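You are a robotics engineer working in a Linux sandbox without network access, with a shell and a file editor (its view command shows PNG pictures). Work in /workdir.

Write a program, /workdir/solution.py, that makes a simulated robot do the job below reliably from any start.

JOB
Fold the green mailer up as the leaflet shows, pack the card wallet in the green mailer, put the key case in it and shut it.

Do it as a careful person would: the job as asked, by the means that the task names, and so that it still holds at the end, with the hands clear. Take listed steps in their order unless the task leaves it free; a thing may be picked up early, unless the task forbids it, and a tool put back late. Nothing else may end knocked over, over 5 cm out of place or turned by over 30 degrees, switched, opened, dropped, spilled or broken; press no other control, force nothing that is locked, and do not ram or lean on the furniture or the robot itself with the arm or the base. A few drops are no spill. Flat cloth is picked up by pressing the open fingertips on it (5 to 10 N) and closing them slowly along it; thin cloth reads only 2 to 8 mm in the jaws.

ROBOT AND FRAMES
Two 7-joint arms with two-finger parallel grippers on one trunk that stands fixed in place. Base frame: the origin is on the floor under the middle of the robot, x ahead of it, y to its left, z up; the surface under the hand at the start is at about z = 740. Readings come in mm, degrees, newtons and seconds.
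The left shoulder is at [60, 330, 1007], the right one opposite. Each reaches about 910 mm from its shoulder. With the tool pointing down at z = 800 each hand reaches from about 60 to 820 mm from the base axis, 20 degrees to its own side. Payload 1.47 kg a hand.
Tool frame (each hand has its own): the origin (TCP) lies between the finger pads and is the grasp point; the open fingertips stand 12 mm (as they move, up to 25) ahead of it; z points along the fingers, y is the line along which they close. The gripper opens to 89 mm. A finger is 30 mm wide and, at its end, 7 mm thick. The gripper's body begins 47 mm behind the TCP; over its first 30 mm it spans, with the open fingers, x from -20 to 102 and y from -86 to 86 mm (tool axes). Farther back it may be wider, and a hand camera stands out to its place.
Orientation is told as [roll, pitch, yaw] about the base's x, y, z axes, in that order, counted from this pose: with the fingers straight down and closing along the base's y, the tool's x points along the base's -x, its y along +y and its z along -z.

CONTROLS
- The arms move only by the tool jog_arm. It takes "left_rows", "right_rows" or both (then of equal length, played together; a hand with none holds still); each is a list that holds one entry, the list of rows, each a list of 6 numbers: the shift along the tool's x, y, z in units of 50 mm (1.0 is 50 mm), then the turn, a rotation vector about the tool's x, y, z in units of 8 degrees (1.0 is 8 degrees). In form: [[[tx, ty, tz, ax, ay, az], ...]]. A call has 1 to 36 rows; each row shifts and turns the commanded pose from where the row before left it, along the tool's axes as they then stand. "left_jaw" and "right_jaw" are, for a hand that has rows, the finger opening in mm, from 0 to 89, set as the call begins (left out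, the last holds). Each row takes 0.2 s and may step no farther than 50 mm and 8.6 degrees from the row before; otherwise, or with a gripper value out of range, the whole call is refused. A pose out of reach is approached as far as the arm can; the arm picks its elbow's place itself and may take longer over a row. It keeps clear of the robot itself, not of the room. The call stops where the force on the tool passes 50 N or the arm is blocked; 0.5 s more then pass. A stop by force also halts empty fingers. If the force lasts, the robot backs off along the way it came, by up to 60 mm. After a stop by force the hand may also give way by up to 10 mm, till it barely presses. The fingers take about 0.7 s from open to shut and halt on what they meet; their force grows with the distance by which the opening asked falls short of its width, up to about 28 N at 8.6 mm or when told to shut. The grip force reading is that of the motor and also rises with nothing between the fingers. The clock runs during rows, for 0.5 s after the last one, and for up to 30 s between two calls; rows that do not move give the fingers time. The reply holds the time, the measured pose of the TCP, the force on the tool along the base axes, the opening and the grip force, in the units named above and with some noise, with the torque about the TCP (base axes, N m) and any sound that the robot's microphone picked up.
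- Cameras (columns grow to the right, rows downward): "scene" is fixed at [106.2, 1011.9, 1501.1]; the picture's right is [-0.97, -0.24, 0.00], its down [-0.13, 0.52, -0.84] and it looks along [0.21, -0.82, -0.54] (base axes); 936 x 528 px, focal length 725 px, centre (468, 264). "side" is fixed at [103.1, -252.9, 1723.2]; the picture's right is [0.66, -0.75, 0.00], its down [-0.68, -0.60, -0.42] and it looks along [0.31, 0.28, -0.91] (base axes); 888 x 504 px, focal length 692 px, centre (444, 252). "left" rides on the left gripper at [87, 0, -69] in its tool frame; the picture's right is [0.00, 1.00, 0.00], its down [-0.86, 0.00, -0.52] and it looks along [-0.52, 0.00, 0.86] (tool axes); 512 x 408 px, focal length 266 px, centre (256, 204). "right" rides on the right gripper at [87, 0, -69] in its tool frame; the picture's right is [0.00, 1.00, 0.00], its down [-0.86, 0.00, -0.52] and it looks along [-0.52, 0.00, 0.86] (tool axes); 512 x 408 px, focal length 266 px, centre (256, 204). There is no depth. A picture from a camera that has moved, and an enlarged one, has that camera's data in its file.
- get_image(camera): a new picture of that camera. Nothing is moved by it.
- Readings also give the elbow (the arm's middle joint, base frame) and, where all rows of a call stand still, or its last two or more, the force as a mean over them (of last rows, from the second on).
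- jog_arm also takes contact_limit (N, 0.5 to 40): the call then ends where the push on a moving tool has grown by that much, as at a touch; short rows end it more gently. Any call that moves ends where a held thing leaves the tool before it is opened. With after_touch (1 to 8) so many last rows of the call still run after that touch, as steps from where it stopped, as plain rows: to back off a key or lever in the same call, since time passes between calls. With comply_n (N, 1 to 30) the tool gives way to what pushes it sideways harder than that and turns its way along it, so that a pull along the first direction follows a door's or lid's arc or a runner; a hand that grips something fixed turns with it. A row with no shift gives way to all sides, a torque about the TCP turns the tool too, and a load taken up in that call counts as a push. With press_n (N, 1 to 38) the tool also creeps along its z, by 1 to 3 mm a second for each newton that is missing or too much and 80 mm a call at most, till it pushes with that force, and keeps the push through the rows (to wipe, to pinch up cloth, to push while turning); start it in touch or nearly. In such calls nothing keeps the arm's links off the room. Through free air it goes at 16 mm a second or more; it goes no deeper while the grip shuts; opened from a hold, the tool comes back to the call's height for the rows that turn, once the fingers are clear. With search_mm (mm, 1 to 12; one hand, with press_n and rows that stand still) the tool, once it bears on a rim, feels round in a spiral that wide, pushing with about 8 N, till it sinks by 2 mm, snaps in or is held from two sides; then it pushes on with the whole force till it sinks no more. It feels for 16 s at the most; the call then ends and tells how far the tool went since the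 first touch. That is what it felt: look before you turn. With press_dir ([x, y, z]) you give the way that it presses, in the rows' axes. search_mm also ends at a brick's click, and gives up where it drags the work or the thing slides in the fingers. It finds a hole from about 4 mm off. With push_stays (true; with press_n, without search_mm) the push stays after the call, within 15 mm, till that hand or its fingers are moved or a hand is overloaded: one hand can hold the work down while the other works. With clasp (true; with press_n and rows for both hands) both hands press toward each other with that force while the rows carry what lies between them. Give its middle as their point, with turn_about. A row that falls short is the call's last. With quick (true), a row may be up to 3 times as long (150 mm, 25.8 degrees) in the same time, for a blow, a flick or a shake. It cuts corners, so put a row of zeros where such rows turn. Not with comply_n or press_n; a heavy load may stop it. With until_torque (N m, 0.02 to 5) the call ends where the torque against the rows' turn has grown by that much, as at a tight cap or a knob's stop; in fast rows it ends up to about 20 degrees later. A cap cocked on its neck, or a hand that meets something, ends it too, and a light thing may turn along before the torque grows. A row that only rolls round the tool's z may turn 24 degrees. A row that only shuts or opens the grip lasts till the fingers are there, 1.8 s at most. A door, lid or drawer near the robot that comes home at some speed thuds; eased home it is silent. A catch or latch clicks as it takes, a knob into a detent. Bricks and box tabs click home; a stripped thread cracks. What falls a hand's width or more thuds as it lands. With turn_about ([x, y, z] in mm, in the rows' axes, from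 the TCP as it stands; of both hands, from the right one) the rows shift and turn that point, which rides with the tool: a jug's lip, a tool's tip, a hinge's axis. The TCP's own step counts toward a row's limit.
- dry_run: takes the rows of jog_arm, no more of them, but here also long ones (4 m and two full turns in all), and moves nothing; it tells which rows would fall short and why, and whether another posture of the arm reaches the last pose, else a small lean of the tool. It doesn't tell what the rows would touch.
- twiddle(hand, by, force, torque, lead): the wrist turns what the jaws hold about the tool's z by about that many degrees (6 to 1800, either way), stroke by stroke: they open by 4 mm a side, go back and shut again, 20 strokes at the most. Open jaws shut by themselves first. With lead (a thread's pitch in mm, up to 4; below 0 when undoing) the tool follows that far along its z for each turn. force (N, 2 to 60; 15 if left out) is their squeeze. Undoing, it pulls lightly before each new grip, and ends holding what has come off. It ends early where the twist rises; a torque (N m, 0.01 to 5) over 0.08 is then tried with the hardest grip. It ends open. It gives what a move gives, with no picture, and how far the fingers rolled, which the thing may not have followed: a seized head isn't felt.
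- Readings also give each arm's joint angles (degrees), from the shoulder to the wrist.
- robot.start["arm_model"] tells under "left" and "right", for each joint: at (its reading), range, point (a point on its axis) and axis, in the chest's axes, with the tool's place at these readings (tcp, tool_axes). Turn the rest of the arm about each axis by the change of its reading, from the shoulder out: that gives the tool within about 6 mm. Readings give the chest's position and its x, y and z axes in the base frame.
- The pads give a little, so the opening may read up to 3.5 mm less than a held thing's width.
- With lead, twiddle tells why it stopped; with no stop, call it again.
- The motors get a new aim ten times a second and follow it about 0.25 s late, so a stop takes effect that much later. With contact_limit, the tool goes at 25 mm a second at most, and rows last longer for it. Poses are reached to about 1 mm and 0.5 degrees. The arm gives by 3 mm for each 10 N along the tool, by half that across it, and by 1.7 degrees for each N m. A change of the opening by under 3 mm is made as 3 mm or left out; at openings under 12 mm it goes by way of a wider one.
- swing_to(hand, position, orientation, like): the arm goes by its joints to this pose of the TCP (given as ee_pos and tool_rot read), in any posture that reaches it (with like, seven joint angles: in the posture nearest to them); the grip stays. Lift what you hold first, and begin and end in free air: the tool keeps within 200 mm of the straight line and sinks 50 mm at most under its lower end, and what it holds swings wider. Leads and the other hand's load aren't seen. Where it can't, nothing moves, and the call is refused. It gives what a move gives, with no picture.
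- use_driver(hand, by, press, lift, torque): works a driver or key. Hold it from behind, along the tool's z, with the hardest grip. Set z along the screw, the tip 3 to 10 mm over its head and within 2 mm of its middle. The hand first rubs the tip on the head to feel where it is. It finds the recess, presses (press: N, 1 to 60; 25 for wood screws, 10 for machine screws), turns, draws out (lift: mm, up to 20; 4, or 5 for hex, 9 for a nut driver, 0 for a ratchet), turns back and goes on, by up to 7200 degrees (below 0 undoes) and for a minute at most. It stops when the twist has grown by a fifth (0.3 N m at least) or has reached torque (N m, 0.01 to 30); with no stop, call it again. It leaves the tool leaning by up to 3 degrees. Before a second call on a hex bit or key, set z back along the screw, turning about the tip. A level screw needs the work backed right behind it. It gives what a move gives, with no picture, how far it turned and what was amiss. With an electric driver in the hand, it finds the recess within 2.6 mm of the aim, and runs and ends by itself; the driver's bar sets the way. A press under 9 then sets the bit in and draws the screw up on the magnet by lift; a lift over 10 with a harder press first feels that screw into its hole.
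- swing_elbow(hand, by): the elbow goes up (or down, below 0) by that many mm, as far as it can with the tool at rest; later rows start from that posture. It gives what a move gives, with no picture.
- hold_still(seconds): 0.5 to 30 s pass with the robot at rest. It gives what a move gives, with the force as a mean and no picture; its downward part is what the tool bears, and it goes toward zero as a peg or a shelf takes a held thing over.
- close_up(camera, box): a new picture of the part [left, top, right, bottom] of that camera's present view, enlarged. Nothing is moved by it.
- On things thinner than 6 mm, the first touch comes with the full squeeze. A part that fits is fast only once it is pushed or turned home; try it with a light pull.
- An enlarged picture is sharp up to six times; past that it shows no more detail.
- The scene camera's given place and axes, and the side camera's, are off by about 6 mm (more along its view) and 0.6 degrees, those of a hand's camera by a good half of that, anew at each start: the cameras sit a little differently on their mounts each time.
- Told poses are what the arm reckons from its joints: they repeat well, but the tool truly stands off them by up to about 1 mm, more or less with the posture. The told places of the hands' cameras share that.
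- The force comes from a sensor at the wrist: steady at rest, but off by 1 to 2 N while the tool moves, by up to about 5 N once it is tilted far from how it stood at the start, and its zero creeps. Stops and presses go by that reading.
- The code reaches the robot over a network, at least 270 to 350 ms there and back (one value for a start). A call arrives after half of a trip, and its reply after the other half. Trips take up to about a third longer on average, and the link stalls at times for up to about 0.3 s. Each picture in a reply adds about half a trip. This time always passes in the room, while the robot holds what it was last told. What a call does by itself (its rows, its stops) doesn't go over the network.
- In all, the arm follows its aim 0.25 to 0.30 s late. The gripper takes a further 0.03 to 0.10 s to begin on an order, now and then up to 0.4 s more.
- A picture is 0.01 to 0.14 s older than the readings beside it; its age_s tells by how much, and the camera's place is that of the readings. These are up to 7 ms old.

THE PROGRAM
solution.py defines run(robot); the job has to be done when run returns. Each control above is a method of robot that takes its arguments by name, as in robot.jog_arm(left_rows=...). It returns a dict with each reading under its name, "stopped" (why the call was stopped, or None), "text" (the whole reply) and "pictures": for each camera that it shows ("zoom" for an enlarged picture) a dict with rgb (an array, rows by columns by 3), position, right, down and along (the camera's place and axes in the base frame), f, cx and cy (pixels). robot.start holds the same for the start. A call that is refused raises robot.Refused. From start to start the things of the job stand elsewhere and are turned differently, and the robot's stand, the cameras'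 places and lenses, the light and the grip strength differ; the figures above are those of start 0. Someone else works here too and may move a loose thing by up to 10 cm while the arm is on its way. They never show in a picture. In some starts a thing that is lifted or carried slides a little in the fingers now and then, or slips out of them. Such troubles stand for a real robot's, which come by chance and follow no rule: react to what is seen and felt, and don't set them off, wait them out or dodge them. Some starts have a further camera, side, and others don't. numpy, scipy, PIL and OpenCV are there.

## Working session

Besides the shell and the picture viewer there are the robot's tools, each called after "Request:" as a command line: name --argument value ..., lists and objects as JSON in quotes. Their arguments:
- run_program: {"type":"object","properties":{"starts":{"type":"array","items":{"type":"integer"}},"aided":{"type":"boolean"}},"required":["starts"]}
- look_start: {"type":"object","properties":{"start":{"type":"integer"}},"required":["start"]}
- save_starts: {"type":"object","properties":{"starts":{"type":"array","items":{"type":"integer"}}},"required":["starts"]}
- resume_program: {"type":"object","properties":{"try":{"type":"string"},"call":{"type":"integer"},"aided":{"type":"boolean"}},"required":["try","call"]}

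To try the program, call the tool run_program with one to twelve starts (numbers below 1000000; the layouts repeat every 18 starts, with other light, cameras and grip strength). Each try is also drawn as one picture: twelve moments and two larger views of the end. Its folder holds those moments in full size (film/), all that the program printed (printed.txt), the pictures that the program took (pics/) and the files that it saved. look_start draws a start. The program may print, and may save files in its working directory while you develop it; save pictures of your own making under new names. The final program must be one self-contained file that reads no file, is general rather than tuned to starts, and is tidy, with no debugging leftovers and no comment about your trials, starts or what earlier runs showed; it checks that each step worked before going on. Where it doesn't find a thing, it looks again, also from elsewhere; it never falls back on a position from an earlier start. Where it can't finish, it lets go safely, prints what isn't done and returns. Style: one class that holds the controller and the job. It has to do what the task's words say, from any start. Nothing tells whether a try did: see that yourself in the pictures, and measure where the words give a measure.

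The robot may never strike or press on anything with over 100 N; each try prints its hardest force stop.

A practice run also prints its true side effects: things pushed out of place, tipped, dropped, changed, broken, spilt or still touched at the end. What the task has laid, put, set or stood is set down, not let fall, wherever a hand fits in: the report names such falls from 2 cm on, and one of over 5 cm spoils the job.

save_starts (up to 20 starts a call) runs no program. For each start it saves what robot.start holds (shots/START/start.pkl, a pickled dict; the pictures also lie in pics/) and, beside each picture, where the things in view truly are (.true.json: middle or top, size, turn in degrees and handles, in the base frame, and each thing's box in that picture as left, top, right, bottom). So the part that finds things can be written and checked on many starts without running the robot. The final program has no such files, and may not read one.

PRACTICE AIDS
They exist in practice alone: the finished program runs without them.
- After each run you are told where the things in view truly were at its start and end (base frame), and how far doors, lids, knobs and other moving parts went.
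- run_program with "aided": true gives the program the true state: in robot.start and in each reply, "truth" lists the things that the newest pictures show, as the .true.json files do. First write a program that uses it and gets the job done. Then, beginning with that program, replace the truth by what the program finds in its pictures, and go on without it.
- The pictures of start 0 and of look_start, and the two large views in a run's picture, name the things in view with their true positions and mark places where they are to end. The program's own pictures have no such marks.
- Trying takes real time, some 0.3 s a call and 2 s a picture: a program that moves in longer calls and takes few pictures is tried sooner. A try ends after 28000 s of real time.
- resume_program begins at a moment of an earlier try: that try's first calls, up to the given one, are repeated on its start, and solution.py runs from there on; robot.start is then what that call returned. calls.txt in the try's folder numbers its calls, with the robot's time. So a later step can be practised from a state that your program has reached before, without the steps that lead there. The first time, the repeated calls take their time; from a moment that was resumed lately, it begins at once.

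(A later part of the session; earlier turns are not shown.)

```bash
cd /workdir && sed -n 420,800p job.py
```

```text
                print("on the way up:", trouble)
            self.settle()

    # ------------------------------------------------------------------ seeing

    @staticmethod
    def draw_blank():
        """A chart of the flat blank (panel numbers, four cells a mm), and marks along the panels' edges:
        panel, u, v, z, the edge's direction, and on a crease the side to which its round bulges."""
        chart = np.zeros((2400, 2400), np.uint8)
        for number, (*_, outline) in enumerate(PANELS.values(), 1):
            cv2.fillPoly(chart, [np.int32(np.round(4 * np.fliplr(outline) + 1200))], number)
        marks = []
        for number, (*_, outline) in enumerate(PANELS.values()):
            for a, b in zip(np.array(outline), np.roll(outline, -1, 0)):
                count, way = int(np.linalg.norm(b - a) / 4), unit(b - a)
                for point in np.linspace(a, b, 2 * count + 1)[1::2]:
                    crease = all(chart[tuple(np.int32(4 * point + k * vec(way[1], -way[0]) + 1200))] for k in (-3, 3))
                    marks += [(number, *point, 0 if crease else k * SKIN, *way, 0, k * crease) for k in (-1, 1)]
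        return chart, np.array(marks)

    @staticmethod
    def frames(state):
        """For each panel the turn and the shift that take it from the flat blank to the base frame."""
        frames = {"base": (turn("z", state["heading"]), vec(state["x"], state["y"], TABLE + SKIN))}
        for name in CREASES:
            parent, point, way, _ = PANELS[name]
            axes, shift = frames[parent]
            fold, point = spin(np.radians(state[name]) * vec(*way, 0)), vec(*point, 0)
            frames[name] = axes @ fold, shift + axes @ (point - fold @ point)
        return [np.array(column) for column in zip(*frames.values())]

    def view(self, camera, picture):
        """Adds white-balanced colours, greenness and a mask of the hand's own fingers to a picture."""
        rgb = picture["rgb"].astype(np.float32)
        grey = (np.ptp(rgb, axis=2) < 0.3 * rgb.max(2)) & (rgb.min(2) > 50) & (rgb.max(2) < 250)
        if grey.sum() > 500:
            cast = np.median(rgb[grey] / rgb[grey].mean(1, keepdims=True), 0)
            rgb /= cast.astype(np.float32)
        rgb = cv2.GaussianBlur(rgb, (0, 0), 0.7)
        green = rgb[..., 1] - (rgb[..., 0] + rgb[..., 2]) / 2
        rows = (np.arange(len(rgb))[:, None] - picture["cy"]) / picture["f"]
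        fingers = (camera in HANDS.values()) & (rows > 0.12) & (rgb.max(2) < 70) & (green < 8)
        return dict(picture, camera=camera, rgb=rgb, green=green,
                    card=((green / (rgb.sum(2) + 30) - 0.02) / 0.07).clip(0, 1),
                    free=1 - cv2.dilate(np.float32(fingers), np.ones((5, 5))))

    def snap(self, camera, zoom=False):
        """A new picture, if asked enlarged to the mailer."""
        if zoom:
            whole = self.robot.start["pictures"][camera]
            point, axes = self.pose(camera)
            lens = dict(whole, camera=camera, position=point + axes @ vec(87, 0, -69), right=axes[:, 1],
                        down=axes @ vec(-0.856, 0, -0.516), along=axes @ vec(-0.516, 0, 0.856))
            pixels = self.project(lens, self.state, self.edges(self.state, self.marks))[0]
            size = vec(*whole["rgb"].shape[1::-1])
            half = size / 2 * min(1, ((np.ptp(pixels, axis=0) + 50) / size).max())
            middle = ((pixels.min(0) + pixels.max(0)) / 2).clip(half, size - half)
            reply = self.robot.close_up(camera=camera, box=[*map(int, np.r_[middle - half, middle + half])])
            return self.view(camera, reply["pictures"]["zoom"])
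        return self.view(camera, self.robot.get_image(camera=camera)["pictures"][camera])

    @staticmethod
    def lens(view, state):
        """The camera's place and axes, with the errors of its mount taken out."""
        errors = vec(*[state.get((view["camera"], k), 0) for k in range(6)])
        axes = np.array([view["right"], view["down"], view["along"]])
        return view["position"] + errors[:3] @ axes, spin(errors[3:] / 500) @ axes

    def project(self, view, state, points):
        place, axes = self.lens(view, state)
        local = (points - place) @ axes.T
        depth = local[..., 2].clip(1)
        return view["f"] * local[..., :2] / depth[..., None] + (view["cx"], view["cy"]), depth

    @staticmethod
    def sample(image, pixels):
        return cv2.remap(image, np.float32(pixels - 0.5), None, cv2.INTER_LINEAR)

    def edges(self, state, marks, along=0.0):
        axes, shifts = (column[np.int32(marks[:, 0])] for column in self.frames(state))
        return np.einsum("nij,nj->ni", axes, marks[:, 1:4] + along * marks[:, 4:7]) + shifts

    def cast(self, view, state, pixels):
        """Whether the model shows a green face (not a cut edge) at these pixels, and how far off it is."""
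        place, axes = self.lens(view, state)
        rays = np.c_[(pixels - (view["cx"], view["cy"])) / view["f"], np.ones(len(pixels))] @ axes
        green, depth = np.zeros(len(rays), bool), np.full(len(rays), np.inf)
        for number, (panel, shift) in enumerate(zip(*self.frames(state)), 1):
            start, way = (place - shift) @ panel, panel.T @ rays.T + 1e-9
            for face in -1, 1:
                far = (face * np.sign(start[2]) * SKIN - start[2]) / way[2]
                u, v = np.int32((4 * (start[:2, None] + far * way[:2]) + 1200.5).clip(0, 2399))
                hit = (self.chart[u, v] == number) & (far > 0) & (far < depth)
                green[hit], depth[hit] = face > 0, far[hit]
        return green, depth

    def scan(self, views, names, choices, cell):
        """Gives these creases the choice of angles under which the model covers most green and least else."""
        grids = []
        for view in views:
            gap = max(2, cell * view["f"] / max(400, view["position"][2] - TABLE))
            rows, columns = view["green"].shape
            pixels = np.stack(np.meshgrid(np.arange(1, columns, gap), np.arange(1, rows, gap)), -1)
            worth = (self.sample(view["card"], pixels) - 0.6) * self.sample(view["free"], pixels)
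            grids.append((view, pixels.reshape(-1, 2), worth.ravel()))

        def cover(values):
            state = {**self.state, **dict(zip(names, values))}
            return sum(worth[self.cast(view, state, pixels)[0]].sum() for view, pixels, worth in grids)

        self.state.update(zip(names, max(choices, key=cover)))

    def match(self, view, reach):
        """The marks that bound green in this view, their outward normals, and the nearest such edges
        in the picture: their pixels, and how clear they are."""
        pixels, depth = self.project(view, self.state, self.edges(self.state, self.marks))
        way = self.project(view, self.state, self.edges(self.state, self.marks, 1.0))[0] - pixels
        normals = way[:, ::-1] * (1, -1) / np.linalg.norm(way, axis=1, keepdims=True).clip(1e-6)
        bulge = normals * (self.marks[:, 7] * SKIN * view["f"] / depth)[:, None]
        (green_a, depth_a), (green_b, depth_b) = (
            self.cast(view, self.state, pixels + bulge + k * normals) for k in (1, -1))
        outward = np.where(self.marks[:, 7] != 0, self.marks[:, 7], green_b * 1.0 - green_a)
        seen = np.where(self.marks[:, 7] != 0, np.isinf(np.where(outward > 0, depth_a, depth_b)), outward != 0)
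        seen &= np.minimum(depth_a, depth_b) > depth - 6
        seen &= self.sample(view["free"], pixels[None])[0] > 0.99
        if not seen.any():
            return None
        normals, pixels, bulge = (normals * outward[:, None])[seen], pixels[seen], bulge[seen]
        span = int(reach * view["f"] / np.median(depth)) + 1
        steps = np.arange(-span - 2, span + 3)
        line = (pixels + bulge)[:, None] + steps[:, None] * normals[:, None]
        green, card = self.sample(view["green"], line), self.sample(view["card"], line)
        drop = (green[:, 1:-3] - green[:, 3:-1]).clip(0)
        gate = card[:, :-4] * (1 - card[:, 4:].clip(0, 0.8)) * (self.sample(view["free"], line).min(1) > 0.99)[:, None]
        clear = gate * drop / (green[:, :-4].clip(0) + 10)
        best = (clear * np.exp(-(steps[2:-2] / span) ** 2)).argmax(1)
        weights = drop * (np.abs(np.arange(drop.shape[1]) - best[:, None]) <= 2) + 1e-6
        offsets = weights @ steps[2:-2] / weights.sum(1)
        return self.marks[seen], normals, pixels + offsets[:, None] * normals, clear[np.arange(len(best)), best]

    def misses(self, view, state, marks, normals, found):
        pixels, depth = self.project(view, state, self.edges(state, marks))
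        return ((pixels - found) * normals).sum(1) * depth / view["f"]

    def fit(self, views, names, reaches):
        """Draws the model's edges onto the pictures'.  Returns the share of them that agree."""
        start, share = vec(*[self.state[name] for name in names]), 0
        firmness = vec(*[0.15 if name in MOUNTS else 0.05 if name in CREASES else 0.001 for name in names])
        for reach in reaches:
            matches = [(view, found) for view in views for found in [self.match(view, reach)] if found]
            if not matches:
                return 0

            def misses():
                return np.concatenate([self.misses(view, self.state, *found[:3]) for view, found in matches])

            miss, slopes = misses(), []
            for name in names:
                self.state[name] += 0.1
                slopes.append((misses() - miss) / 0.1)
                self.state[name] -= 0.1
            slopes, now = np.array(slopes), vec(*[self.state[name] for name in names])
            clear = np.concatenate([found[3] for _, found in matches]) > 0.1
            step = np.zeros(len(names))
            for scale in reach / 2, reach / 3, reach / 4:
                weights = clear / (1 + ((miss + step @ slopes) / scale) ** 2)
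                step = -np.linalg.solve(slopes * weights @ slopes.T + np.diag(firmness),
                                        slopes @ (weights * miss) + firmness * (now - start))
            self.state.update(zip(names, now + step))
            share = np.mean(clear & (np.abs(miss + step @ slopes) < 1.5))
        return share

    def ground(self, view, steps, height=0):
        """The pixels of a level square grid round the mailer."""
        points = self.origin + np.stack(np.meshgrid(steps, steps, [height], indexing="ij"), -1)[:, :, 0]
        return self.project(view, self.state, points)[0]

    def search(self, views, twist):
        """Slides the model's silhouette over the pictures, laid flat on the table, at many headings."""
        wide, near = np.arange(-600, 601, 6), np.arange(-288, 289, 6)
        maps = [self.sample((view["card"] - 0.6) * view["free"], self.ground(view, wide)) for view in views]
        rays = [self.ground(view, near).reshape(-1, 2) for view in views]
        headings = self.state["heading"] + np.arange(-twist, twist + 1, 5)
        scores = np.array([sum(
            cv2.matchTemplate(worth, np.float32(self.cast(view, {**self.state, "heading": heading}, pixels)[0])
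                              .reshape(len(near), -1), cv2.TM_CCORR)
            for view, worth, pixels in zip(views, maps, rays)) for heading in headings])
        best, *cells = np.unravel_index(scores.argmax(), scores.shape)
        self.state.update(zip(PLACE, [*(self.origin[:2] + wide[cells] - near[0]), headings[best]]))

    def watch(self, hand, place, target, heading=180):
        """Swings a hand's camera to a place from which it sees a target clear of the fingers."""
        axes = tool(0, 0, heading)
        axes = spin(arc(axes @ vec(-sin(22), 0, cos(22)), target - place)) @ axes
        self.swing(hand, (place - axes @ vec(87, 0, -69), axes))

    def take_posts(self, forward=-70, heading=180):
        for side, hand in HANDS.items():
            self.watch(hand, self.origin + vec(forward, 195 * side, 400),
                       self.origin + 50 * self.axes[:, 0] + 30 * UP, heading)
        self.wait(0.5)
        self.looking = True

    def survey(self):
        """Finds the flat blank, and from views of it from both ends the errors of the hand cameras."""
        views = [self.view(*entry) for entry in self.robot.start["pictures"].items()]
        self.state["x"], self.state["y"] = (self.aim["left"][0] + self.aim["right"][0])[:2] / 2
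        for _ in range(3):
            self.search(views, 180)
            views = []
            for post in (230, 0), (-70, 180):
                self.take_posts(*post)
                views += [self.snap(hand) for hand in HANDS.values()]
            self.fit(views, PLACE, (25, 15, 10))
            if self.fit(views, PLACE + MOUNTS, (10, 6, 4, 3, 2.5, 2.5)) > 0.6:
                return
            self.state.update(dict.fromkeys(MOUNTS, 0.0))
            views.append(self.snap("scene"))
        raise RuntimeError("the flat mailer was not found")

    def look(self, expected):
        """Measures the mailer anew after a stroke that should have set these creases to these angles."""
        if not self.looking:
            self.take_posts()
        before, angles = (vec(*[state[name] for name in expected]) for state in (self.state, expected))
        self.state.update(expected)
        rigid = ["front", "back"] if max(self.state["outer", side] for side in HANDS) > 45 else []
        plain = [name for name in expected if name[0] not in ("top", "inner") and name not in rigid]
        loose = [name for name in {*plain, "front", "back", "lid"} if name not in rigid]
        for zoom in True, False, False:
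            views = [self.snap(hand, zoom) for hand in HANDS.values()]
            if not zoom:
                self.search(views, 45)
                self.search(views, 15)
            self.scan(views, list(expected), np.linspace(angles, before, 5), 6)
            self.fit(views, PLACE, (16, 10, 6, 4))
            for name in plain:
                self.scan(views, [name], np.minimum(self.state[name] + np.arange(-21, 22, 3)[:, None], 91), 3)
            if self.fit(views, PLACE + loose, (6, 4, 3, 2.5)) > 0.5:
                return
        raise RuntimeError("the mailer was not recognised")

    def glance(self, hand):
        """Takes up a small shift of the mailer with one camera."""
        if self.script is None and self.fit([self.snap(hand, True)], PLACE, (10, 6, 3, 2.5)) < 0.35:
            raise RuntimeError("the mailer is not where it was")

    def spot(self, name, view, floor=0):
        """The middle of an item and the direction across it, if this view shows all of it."""
        (width, length, thick), (hue, spread) = ITEMS[name]
        pixels = self.ground(view, np.arange(-500, 500, 1.5), floor + thick / 2)
        flat = cv2.cvtColor(self.sample(view["rgb"], pixels), cv2.COLOR_RGB2HSV)
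        mask = (np.abs((flat[..., 0] - hue + 180) % 360 - 180) < spread) & (flat[..., 1] > 0.33) & (flat[..., 2] > 25)
        for step, size in (cv2.MORPH_OPEN, 3), (cv2.MORPH_CLOSE, 9), (cv2.MORPH_OPEN, 9):     # bridges the stitching
            mask = cv2.morphologyEx(np.uint8(mask), step, cv2.getStructuringElement(cv2.MORPH_ELLIPSE, (size, size)))
        for outline in cv2.findContours(mask, cv2.RETR_EXTERNAL, cv2.CHAIN_APPROX_NONE)[0]:
            corners = 1.5 * cv2.boxPoints(cv2.minAreaRect(outline))[:, ::-1] - 500
            across, along = sorted(np.diff(corners[:3], axis=0), key=np.linalg.norm)
            size = np.linalg.norm([across, along], axis=1)
            if (np.abs(size - (width + 5, length + 5)) < 13).all() and 2.25 * cv2.contourArea(outline) > 0.75 * size.prod():
                return self.origin + vec(*corners.mean(0), floor + thick / 2), np.degrees(np.arctan2(across[1], across[0]))
        return None

    def find(self, name):
        """Looks for an item from where the cameras are, and then over other parts of the table."""
        for camera in *HANDS.values(), "scene":
            found = self.spot(name, self.snap(camera))
            if found:
                return found
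        for forward, (side, hand) in itertools.product((130, -40), HANDS.items()):
            target = self.origin + vec(forward, 260 * side, 0)
            self.watch(hand, target + vec(-100, 0, 440), target)
            self.looking = False
            found = self.spot(name, self.snap(hand))
            if found:
                return found
        raise RuntimeError(f"the {name} was not found")

    # ------------------------------------------------------------------ front and back wall

    def start_front(self):
        def pusher(u, z):
            return self.at((u, -30, z), tool())

        self.over(self.other, pusher(-136, 0), 80)
        self.hold(self.own, self.on_card(28, -30, tool(28, 15, 0)), 33, (-2.4, 0))
        return self.other, pusher

    def lift_front(self):
        """Nothing gets under flat card, so a finger presses on its edge and lifts it by friction."""
        (hand, pusher), force = self.start_front(), 14 + 2 * self.tries
        self.move(hand, *[pusher(u, z) for u, z in (
            (-136, 14), (-135, 8), (-135, 5), (-134, 3), (-134, 1), (-133, 0), (-131, -1), (-128, -1))], step=25)
        self.press(hand, [self.aim[hand]] * 10, force, self.axes[:, 0])
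        point, axes = self.aim[hand]
        angles = np.r_[np.zeros(5), np.linspace(1, 16, 14), np.linspace(19, 46, 12)]
        self.press(hand, [(point + self.axes @ vec(57 - 57 * cos(a), 0, 57 * sin(a)), axes) for a in angles],
                   force, self.axes[:, 0], 5)
        self.move(hand, pusher(-125, 62), pusher(-145, 60))
        return {"front": 20}

    def crease_front(self):
        hand, pusher = self.start_front()

        def behind(a):
            lag = np.interp(a, [15, 60, 100], [10, 12, 14])
            if a <= 90:
                return pusher(-54 - 57 * cos(a) - SKIN * sin(a) - lag, max(2, 57 * sin(a) - 14))
            return pusher(-54 - 45 * cos(a) - SKIN * sin(a) - lag, SKIN + 45 * sin(a) - SKIN * cos(a))

        def upon(a):
            return pusher(-59 - 57 * cos(a), SKIN + 57 * sin(a) - SKIN * cos(a))

        self.move(hand, pusher(-140, 12), step=20)
        self.move(hand, pusher(-138, 2), behind(15), step=6)
        self.move(hand, *map(behind, np.linspace(18, 130, 30)), still=2)
        self.move(hand, upon(132), upon(140), upon(150), step=3, still=2)
        self.wait(12)
        self.move(hand, upon(140), upon(125), pusher(-45, 70), pusher(-75, 90), step=8)
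        return {"front": 87, ("front ear", 1): -12, ("front ear", -1): -12}

    def start_back(self, pose, brace):
        self.over(self.own, pose, 80)
        self.hold(self.other, self.on_card(10, 40, tool(-20, -25)), 27, brace)

    def lift_lid(self):
        """Lifts the lid by friction, at the slanting front edge of a wing."""
        normal = vec(0.945, 0.327, 0)

        def beside(gap, z):
            return self.at(vec(202, 106, z) + gap * normal, tool(0, 0, 199))

        self.start_back(beside(25, 0), normal[:2])
        self.move(self.own, beside(22, 10), step=20)
        self.move(self.own, beside(20, -1.5), beside(12, -2), step=5, still=3)
        self.load(self.own, -(10 + 1.5 * self.tries) * normal - 2 * UP, 2)
        point, axes = self.aim[self.own]
        self.move(self.own, *[(point + self.axes @ vec(90 * cos(a) - 90, 0, 97 * sin(a)), axes)
                              for a in np.linspace(2, 44, 20)], still=2)
        self.move(self.own, beside(25, 70))
        return {"back": 1, "lid": 14}

    def raise_back(self):
        """Pushes the lid up in the notch between wing and tuck flap; the back wall follows."""
        axes = tool(0, 40)

        def notch(back):
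            lid = back + np.interp(back, [0, 10, 25, 45, 85], [15, 27, 33, 35, 31])
            return self.at((69 + 58 * cos(back) + 96 * cos(lid), 83, 58 * sin(back) + 96 * sin(lid) - 20), axes)

        self.start_back(self.at((236, 100, 5), axes), (0.945, 0.327))
        self.move(self.own, self.at((236, 100, 16), axes), step=20)
        self.move(self.own, self.at((236, 100, 5), axes), self.at((232, 83, 5), axes), notch(0), step=8, still=2)
        self.move(self.own, *map(notch, np.r_[np.linspace(1.5, 15, 10), np.linspace(18.5, 76, 20)]), still=2)
        self.move(self.own, notch(65), notch(55), self.at((190, 130, 130), axes), step=20)
        return {"back": 30, "lid": 21}

    def sweep_back(self):
        """Sweeps lid and back wall forward over the base by the tuck flap's edge."""
        def edge(a):
            radius, drop = (214, 20) if a <= 90 else (194, 0)
            return self.at((70.5 + radius * cos(a), -20, SKIN + radius * sin(a) - drop), tool(0, 15, 0))

        self.hold(self.other, self.on_card(0, -165, tool(0, -20, -90), 70), jaw=70)
        self.over(self.own, edge(40), 230)
        self.move(self.own, *map(edge, range(40, 151, 5)), step=20, still=2)
        self.wait(5)
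        self.move(self.own, *map(edge, range(150, 69, -10)), step=35)
        return {"back": 67, "lid": 24}

    def crease_back(self):
        """Bends the back wall far over.  The holding hand stops the lid, which so comes to lean back."""
        def wall(a):
            point = (54 + 48 * cos(a) + SKIN * sin(a), 10, SKIN + 48 * sin(a) - SKIN * cos(a))
            return self.at(point, tool(np.interp(a, [80, 130], [18, 25]), 15, 0), part=(-15, 0))

        self.hold(self.other, self.on_card(-20, 10, tool(-14, -10)))
        behind = self.at((147, 10, 42), tool(12, 15, 0))
        self.over(self.own, behind, 250)
        self.move(self.own, behind, step=25)
```

```bash
cd /workdir && sed -n 800,1171p job.py
```

```text
        self.move(self.own, behind, step=25)
        self.move(self.own, *map(wall, range(65, 141, 5)), step=8, still=2)
        self.move(self.own, wall(150), wall(160), step=4, still=2)
        self.load(self.own, vec(-7, 0, -17), 1.2)
        self.wait(12)
        self.move(self.own, *map(wall, range(150, 69, -10)), step=12)
        self.move(self.own, self.at((170, 10, 50), tool(15, 15, 0)), self.at((175, 10, 240), tool(0, 0, 0)))
        return {"back": 85, "lid": -28, ("back ear", 1): -13, ("back ear", -1): -13}

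    # ------------------------------------------------------------------ ears and side walls

    def fold_ear(self, end):
        """Sweeps the front (-1) or back (1) ear far inward, low down so that its wall is not pulled over."""
        back = end > 0
        name = "back ear" if back else "front ear", self.side

        def ear(a):
            axes = tool(end * np.interp(a, [0, 40, 120], (6, -3, -7) if back else (10, 0, -6)),
                        np.interp(a, [-25, 40, 140], (38, 42, 40) if back else (20, 36, 30)), 182)
            radius = np.interp(a, [80, 100, 125, 150], (44, 22, 25, 38) if back else (44, 42, 42, 42))
            normal = vec(end * cos(a), sin(a), 0)
            point = vec(end * (54 - radius * sin(a)), 87.2 + radius * cos(a), 0) + SKIN * normal - corner(axes, normal)
            return self.at((*point[:2], 8 + droop(axes)), axes)

        self.hold(self.other, self.on_card(-8, -35, tool(-4, -10, 248)))
        start = min(self.state[name], 40) - 17
        point, axes = ear(start)
        out = self.axes @ vec(end / 2, 1, 0)
        self.over(self.own, (point + 12 * out, axes), 130)
        self.move(self.own, (point + 8 * out + 25 * UP, axes), (point, axes))
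        self.move(self.own, *map(ear, np.linspace(start, 155, 35)[1:]), still=2)
        self.wait(10)
        point, axes = self.aim[self.own]
        self.move(self.own, (point - 45 * axes[:, 2], axes), (point - 60 * axes[:, 2] + 60 * out, axes))
        return {name: 90}

    def roll_side(self):
        """Raises the outer wall and rolls the inner one over the ears.  The other hand grips the
        opposite side and tips the mailer up, so that a finger gets under the flat flap."""
        own, other = self.own, self.other

        def flap(outer, inner, radius, lean, jaw=0):
            top = np.interp(inner, [0, 25, 105, 180], [0, 13, 92, 90])
            point = vec(-8, 90.7, SKIN)
            for length, a in (58.1, 0), (6.7, top), (radius, inner), (SKIN, inner - 90):
                point += length * vec(0, cos(outer + a), sin(outer + a))
            return self.at(point, tool(-8, lean), jaw, (0, -jaw / 2 - (5.3 if inner < 80 else 0)))

        def holder(z, tilt=0):
            return self.at((1, -87.2, z), tool(0, -tilt))

        def astride(jaw):
            return self.at((-8, 93.5 - jaw / 2, 14), tool(-8, 0), jaw)

        first = self.state["outer", -self.side] < 45
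        self.over(other, holder(20), jaw=44)
        self.move(other, holder(20))
        if first:                   # dragging the ears down squares their walls
            self.grip(other, 0, 5)
            self.move(other, holder(2), step=3, still=2)
            self.move(other, holder(7), step=3)
            self.grip(other, 14)
        else:
            self.move(other, holder(7))
        self.pinch(other, "the opposite side", 1.5, 13)
        self.move(other, holder(22, 1), holder(30, 4), holder(36, 7.5), step=4)
        if not first:               # turns the mailer to face the robot, on the ground that the blank took up
            point = self.origin + self.axes[:, 0] * np.clip(400 - self.state["x"], 0, 80)
            self.state.update(x=point[0], y=point[1], heading=0)
            self.move(other, holder(36, 7.5), step=8)
        outside = self.at((-8, 238, 26), tool(-4, 35))
        self.over(own, outside, 130)
        self.move(own, outside, self.at((-8, 199, 25), tool(-4, 45)), step=15, still=2)
        self.play({other: self.path(other, [holder(6)], 3), own: self.path(own, [flap(16, 10, 38, 45)], 1.5)}, still=2)
        self.move(own, *[flap(a, 10, r, 45) for a, r in ((20, 36), (30, 36), (40, 36), (50, 36), (60, 32), (70, 27), (80, 22))],
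                  step=10, still=2)
        self.move(own, flap(80, 10, 22, 45, 48), step=15, jaw=48, still=3)
        self.move(own, *[flap(90, *keys, 48) for keys in (
            (15, 22, 45), (35, 22, 45), (55, 23, 42), (75, 25, 36), (90, 27, 28), (105, 31, 18), (120, 38, 8), (130, 46, 2))],
            step=4, still=2)
        self.move(own, astride(48), step=6, still=2)
        for jaw in 38, 28, 19, 10, 0:
            self.move(own, astride(max(jaw, 12)), jaw=jaw, still=3)
        self.grip(own, 24)
        point, axes = self.aim[own]
        self.move(own, (point - 70 * axes[:, 2], axes))
        self.grip(other, 24)
        return {"front": 89.5, "back": 89.5, **{(name, self.side): 90 for name in ("outer", "top", "inner")}}

    def click_side(self):
        """Presses on the rolled wall, which drives its tabs into the slots."""
        def rim(z):
            return self.at(((-8, -24, 16, -8)[self.tries], 86.5, z), tool(-5, 0))

        self.over(self.own, rim(70))
        self.move(self.own, rim(70))
        self.move(self.own, rim(63), rim(51 - 1.5 * self.tries), step=2, still=3)
        self.move(self.own, rim(70))

    # ------------------------------------------------------------------ packing

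    def carry(self, name, spot, heading):
        """Takes an item by its long sides and sets it down on a spot (mailer axes), jaws toward heading."""
        width, _, thick = ITEMS[name][0]
        middle, yaw = self.find(name)
        side = 1 if (middle - self.origin) @ turn("z", self.state["heading"])[:, 1] > 0 else -1
        spot = vec(*spot) * (1, side, 1)

        def stroke(flip, swap):
            hand, axes = self.own, tool(0, 0, side * heading + swap)
            grasp = middle + (ahead(width) - 1) * UP, tool(0, 0, yaw + flip)
            self.move(hand, above(grasp, 190), above(grasp, 70), step=40, jaw=width + 20, still=2)
            if self.script is None:
                seen = self.spot(name, self.snap(hand))
                if not seen or np.linalg.norm(seen[0] - middle) > 45:
                    raise RuntimeError(f"the {name} has moved")
                grasp = grasp[0] + seen[0] - middle, turn("z", (seen[1] - yaw + 90) % 180 - 90) @ grasp[1]
            self.move(hand, above(grasp, 40))
            self.move(hand, above(grasp, 10), grasp, step=12, still=1)
            self.pinch(hand, f"the {name}", width - 9, width + 3, width - 14)
            self.carrying = True
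            u, v, _ = (middle - self.origin) @ self.axes
            aside = self.origin + self.axes @ vec(u, max(v, 215), 90 + ahead(width)), grasp[1]
            self.move(hand, above(grasp, 83), aside, self.at((spot[0], 215, 90), axes, width), step=22)
            self.glance(self.other)
            top, bottom = (self.at((*spot[:2], z), axes, width) for z in (90, spot[2] + thick / 2 - 1))
            self.move(hand, top, above(bottom, 22), step=15, still=2)
            self.move(hand, above(bottom, -3), step=2, contact_limit=3)
            self.carrying = False
            self.move(hand, above(self.aim[hand], 1), jaw=width + 6, still=3)
            self.move(hand, top, step=15)
            return {"lid": self.state["lid"]}

        if not self.looking:
            self.take_posts()
        self.perform(stroke, [side], sorted((90, -90), key=lambda flip: cos(yaw + flip)), (90, -90))

    # ------------------------------------------------------------------ wings, tuck flap and lid

    def on_lid(self, lid, along, inward=0.0, v=0.0):
        """A point along the lid from its hinge and inward of it, when the lid stands at this angle."""
        return vec(56 + along * cos(lid) - inward * sin(lid), v, 59.6 + along * sin(lid) + inward * cos(lid))

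    def steady(self):
        """Presses on the outer corner of the side wall, clear of lid and wing."""
        axes = tool(0, 15, 90)
        pose = self.at(vec(-20, 91.5, 61) + 10 * axes[:, 0], axes, 22)
        self.move(self.own, above(pose, 150), jaw=22)
        self.pin(self.own, pose, 18)

    def stand_lid(self):
        """Pushes the lid forward past the upright, where it then stays."""
        def behind(lid):
            return self.at(self.on_lid(lid, 158) + vec(-32, -5, -24), tool(0, -8, -90), 70)

        self.steady()
        self.move(self.other, above(behind(self.lid - 8), 70), behind(self.lid - 8), jaw=70)
        self.move(self.other, *map(behind, np.linspace(self.lid, 112 + 8 * self.tries, 12)), step=15, still=2)
        self.wait(5)
        self.move(self.other, behind(100), behind(85), above(behind(85), 60), step=15)
        return {"lid": 0}

    def fold_wing(self):
        """The other hand grips the lid upright, and a finger sweeps the wing round."""
        own, other = self.own, self.other

        def edge(lid, along):
            return self.at(self.on_lid(lid, along, 0, 14 - 0.14 * along), tool(0, -8, -90))

        def wing(a):
            axes, normal = tool(-4, 40), vec(cos(a), sin(a), 0)
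            point = self.on_lid(90, 64, 40 * sin(a), 79.2 + 40 * cos(a))
            return self.at(point + SKIN * normal - corner(axes, normal), axes)

        self.move(other, edge(self.lid, 190), jaw=70)
        self.move(other, edge(self.lid, 135), edge(90, 120), edge(90, 100), step=20, still=1)
        self.pinch(other, "the lid", 1.5, 7)
        (point, axes), out = wing(-40), self.axes[:, 1]
        self.move(own, (point + 50 * out + 100 * UP, axes), (point + 45 * out, axes), (point, axes), jaw=0)
        self.move(own, *map(wing, [*range(-35, 101, 5), *range(105, 154, 4)]), still=2)
        self.wait(8)
        self.move(own, *map(wing, range(142, 49, -10)), step=20)
        point, axes = self.aim[own]
        self.move(own, (point + 40 * out, axes), (point + 60 * out + 100 * UP, axes))
        self.grip(other, 40, 3)
        self.move(other, edge(90, 190))
        return {("wing", self.side): 88, "lid": 0}

    def fold_tuck(self):
        """Rolls the tuck flap forward in the jaws.  It keeps enough spring to hold the lid shut."""
        lid, tuck = self.lid, self.state["tuck"]

        def flap(lid, tuck, radius=19):
            point = self.on_lid(lid, 104.7 + radius * cos(tuck), radius * sin(tuck), -15)
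            return self.at(point, turn("y", 90 - lid - tuck) @ tool(0, -15, -90))

        hand = self.other
        self.steady()
        self.move(hand, flap(lid, tuck, 90), jaw=60)
        self.move(hand, flap(lid, tuck), step=20, still=1)
        self.pinch(hand, "the tuck flap", 1.5, 7)
        self.move(hand, *[flap(*keys) for keys in np.linspace((lid, tuck), (45, max(tuck, 45)), 10)], step=12)
        self.move(hand, *[flap(45, a) for a in np.linspace(max(tuck, 45), 108, 10)], still=2)
        self.wait(6)
        self.move(hand, *[flap(*keys) for keys in np.linspace((45, 108), (85, 64), 9)], step=12, still=2)
        self.grip(hand, 50)
        self.move(hand, flap(85, 64, 80))
        return {"tuck": 62, "lid": -6}

    def shut_lid(self):
        """The open jaws take the corner of lid and tuck flap between them, fold it tight, lead the
        flap in behind the front wall and press the lid home."""
        def rear(lid, radius, pitch, jaw):
            point = self.on_lid(lid, 104.7 - radius, -SKIN, -15)
            return self.at(point, turn("y", -pitch) @ tool(0, 0, -90), jaw, (0, -jaw / 2))

        def vee(lid, tuck, radius):
            jaw = 2 * radius * cos(tuck / 2) + 2 * SKIN * sin(tuck / 2)
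            return rear(lid, radius, lid + tuck / 2 - 180, jaw), jaw

        start = min(self.lid, 135) - 12
        keys = [(a, *(np.interp(a, [66, 90, 110, 125, 135], k) for k in ([6, 15, 18, 20, 20], [0, 0, -5, -18, -25])), 85)
                for a in np.linspace(start, 135, 8)]
        hand = self.other
        self.steady()
        self.move(hand, above(rear(*keys[0]), 90), jaw=85)
        self.move(hand, rear(*keys[0]), step=20)
        self.move(hand, *[rear(*key) for key in keys[1:]], step=10, still=2)
        self.move(hand, rear(135, 20, -25, 74), jaw=74, still=2)
        for tuck, radius in (58, 41), (72, 41), (86, 40), (100, 39), (114, 37):
            pose, jaw = vee(135, tuck, radius)
            self.move(hand, pose, step=5, jaw=jaw, still=2)
        self.move(hand, *[vee(a, 114, 37)[0] for a in (140, 145, 150, 154)], step=5, still=2)
        self.move(hand, *[rear(*key, jaw) for key in (
            (157, 34, 20), (160, 32, 5), (165, 30, -5), (172, 28, -8), (180, 26, -8))], step=4, still=2)
        home = self.aim[hand]
        self.move(hand, above(home, -4), step=2, still=3)
        self.wait(5)
        self.move(hand, above(home, 60), step=10)
        return {"lid": 91, "tuck": 89}

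    # ------------------------------------------------------------------ the job

    def pursue(self, what, choose):
        """Does the action that choose() names and looks at what came of it, till none is needed."""
        done = []
        while action := choose():
            self.tries, self.expected = done.count(action), {}
            if self.tries > 3:
                raise RuntimeError(f"could not {what}")
            done.append(action)
            try:
                action[0](*action[1:])
            except (RuntimeError, self.robot.Refused) as trouble:
                print(f"while trying to {what}: {trouble}")
            self.withdraw()
            self.look(self.expected)

    def outline(self, name, found):
        """An item's corners in mailer axes."""
        corners = np.array([(1, 1, 0), (1, -1, 0), (-1, -1, 0), (-1, 1, 0)]) * ITEMS[name][0] / 2
        return (found[0] + corners @ turn("z", found[1]).T - self.origin) @ self.axes

    def lies_within(self, name, middle, half, floor):
        for hand in HANDS.values():
            found = self.spot(name, self.snap(hand), floor)
            if found:
                return (np.abs(self.outline(name, found)[:, :2] - middle) < half).all()
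        return False

    def shift(self, name, spot, heading):
        """Carries an item till it is seen to lie at a spot."""
        target = self.origin + turn("z", self.state["heading"]) @ spot

        def choose():
            seen = filter(None, (self.spot(name, self.snap(hand), spot[2]) for hand in HANDS.values()))
            if not any(np.linalg.norm((middle - target)[:2]) < 25 for middle, _ in seen):
                return self.carry, name, tuple(spot), heading

        self.pursue(f"move the {name}", choose)

    def fold_front(self):
        def choose():
            if self.state["front"] < 80:
                return self.perform, self.lift_front if self.state["front"] < 10 else self.crease_front, HANDS

        self.pursue("fold the front wall", choose)

    def fold_back(self):
        """Folds the back wall from the side to which the lid points.  An item that lies where the
        finger has to go waits on the flat side flap meanwhile."""
        side = 1 if self.state["heading"] > 0 else -1

        def choose():
            if self.state["back"] < 20:
                return self.perform, self.lift_lid if self.lid < 8 else self.raise_back, [side]
            if self.state["back"] < 78:
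                swept = self.state["back"] > 55 and self.state["lid"] > 5
                return self.perform, self.crease_back if swept else self.sweep_back, [side, -side]

        waiting = []
        for name in ITEMS:
            found, self.side = self.find(name), side
            zone = np.float32([(200, 76), (256, 76), (256, 132), (200, 132)])
            if cv2.intersectConvexConvex(zone, np.float32(self.outline(name, found)[:, :2]))[0] > 0:
                waiting.append((name, found))
                self.shift(name, vec(0, 175 * side, 2 * SKIN), 90)
        self.pursue("fold the back wall", choose)
        for name, (middle, yaw) in waiting:
            spot = (middle - self.origin) @ turn("z", self.state["heading"])
            self.shift(name, spot * (1, 1, 0), yaw - self.state["heading"])

    def fold_ears(self):
        def choose():
            for side, (end, name) in itertools.product(HANDS, ((-1, "front ear"), (1, "back ear"))):
                if self.state[name, side] < 78:
                    return self.perform, self.fold_ear, [side], [end]

        self.pursue("fold the ears in", choose)

    def fold_sides(self):
        """Begins with the side that is turned away from the robot."""
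        def choose():
            if self.state["outer", side] < 82:
                return self.perform, self.roll_side, [side]
            self.state.update({("top", side): 90, ("inner", side): 90})
            if self.clicks < 2:
                return self.perform, self.click_side, [side]

        for side in (-1, 1) if self.state["heading"] > 0 else (1, -1):
            self.clicks = 0
            self.pursue("roll a side wall over and click it home", choose)

    def pack(self):
        def choose():
            if not self.lies_within(name, (0, 0), (57, 87), floor):
                return self.carry, name, (0, 0, floor), 0

        floor = 2 * SKIN
        for name, ((*_, thick), _) in ITEMS.items():
            self.pursue(f"pack the {name}", choose)
            floor += thick

    def shut(self):
        def choose():
            wings = [side for side in (-1, 1) if self.state["wing", side] < 80]
            if self.lid > 176 and self.state["tuck"] > 78:
                return None
            if self.lid < 72:
                return self.perform, self.stand_lid, HANDS
            if wings:
                return self.perform, self.fold_wing, wings[:1]
            return self.perform, self.fold_tuck if self.state["tuck"] < 48 else self.shut_lid, HANDS

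        self.pursue("shut the lid", choose)

    def work(self):
        steps = [("finding the mailer", self.survey), ("the front wall", self.fold_front),
                 ("the back wall", self.fold_back), ("the ears", self.fold_ears), ("the side walls", self.fold_sides),
                 ("packing the card wallet and the key case", self.pack), ("shutting the mailer", self.shut)]
        try:
            while steps:
                steps[0][1]()
                steps.pop(0)
            print("done: the mailer is folded, packed and shut")
        except (RuntimeError, self.robot.Refused) as trouble:
            self.withdraw()
            print(f"{trouble}; not done:", ", ".join(what for what, _ in steps))


def run(robot):
    MailerJob(robot).work()
```

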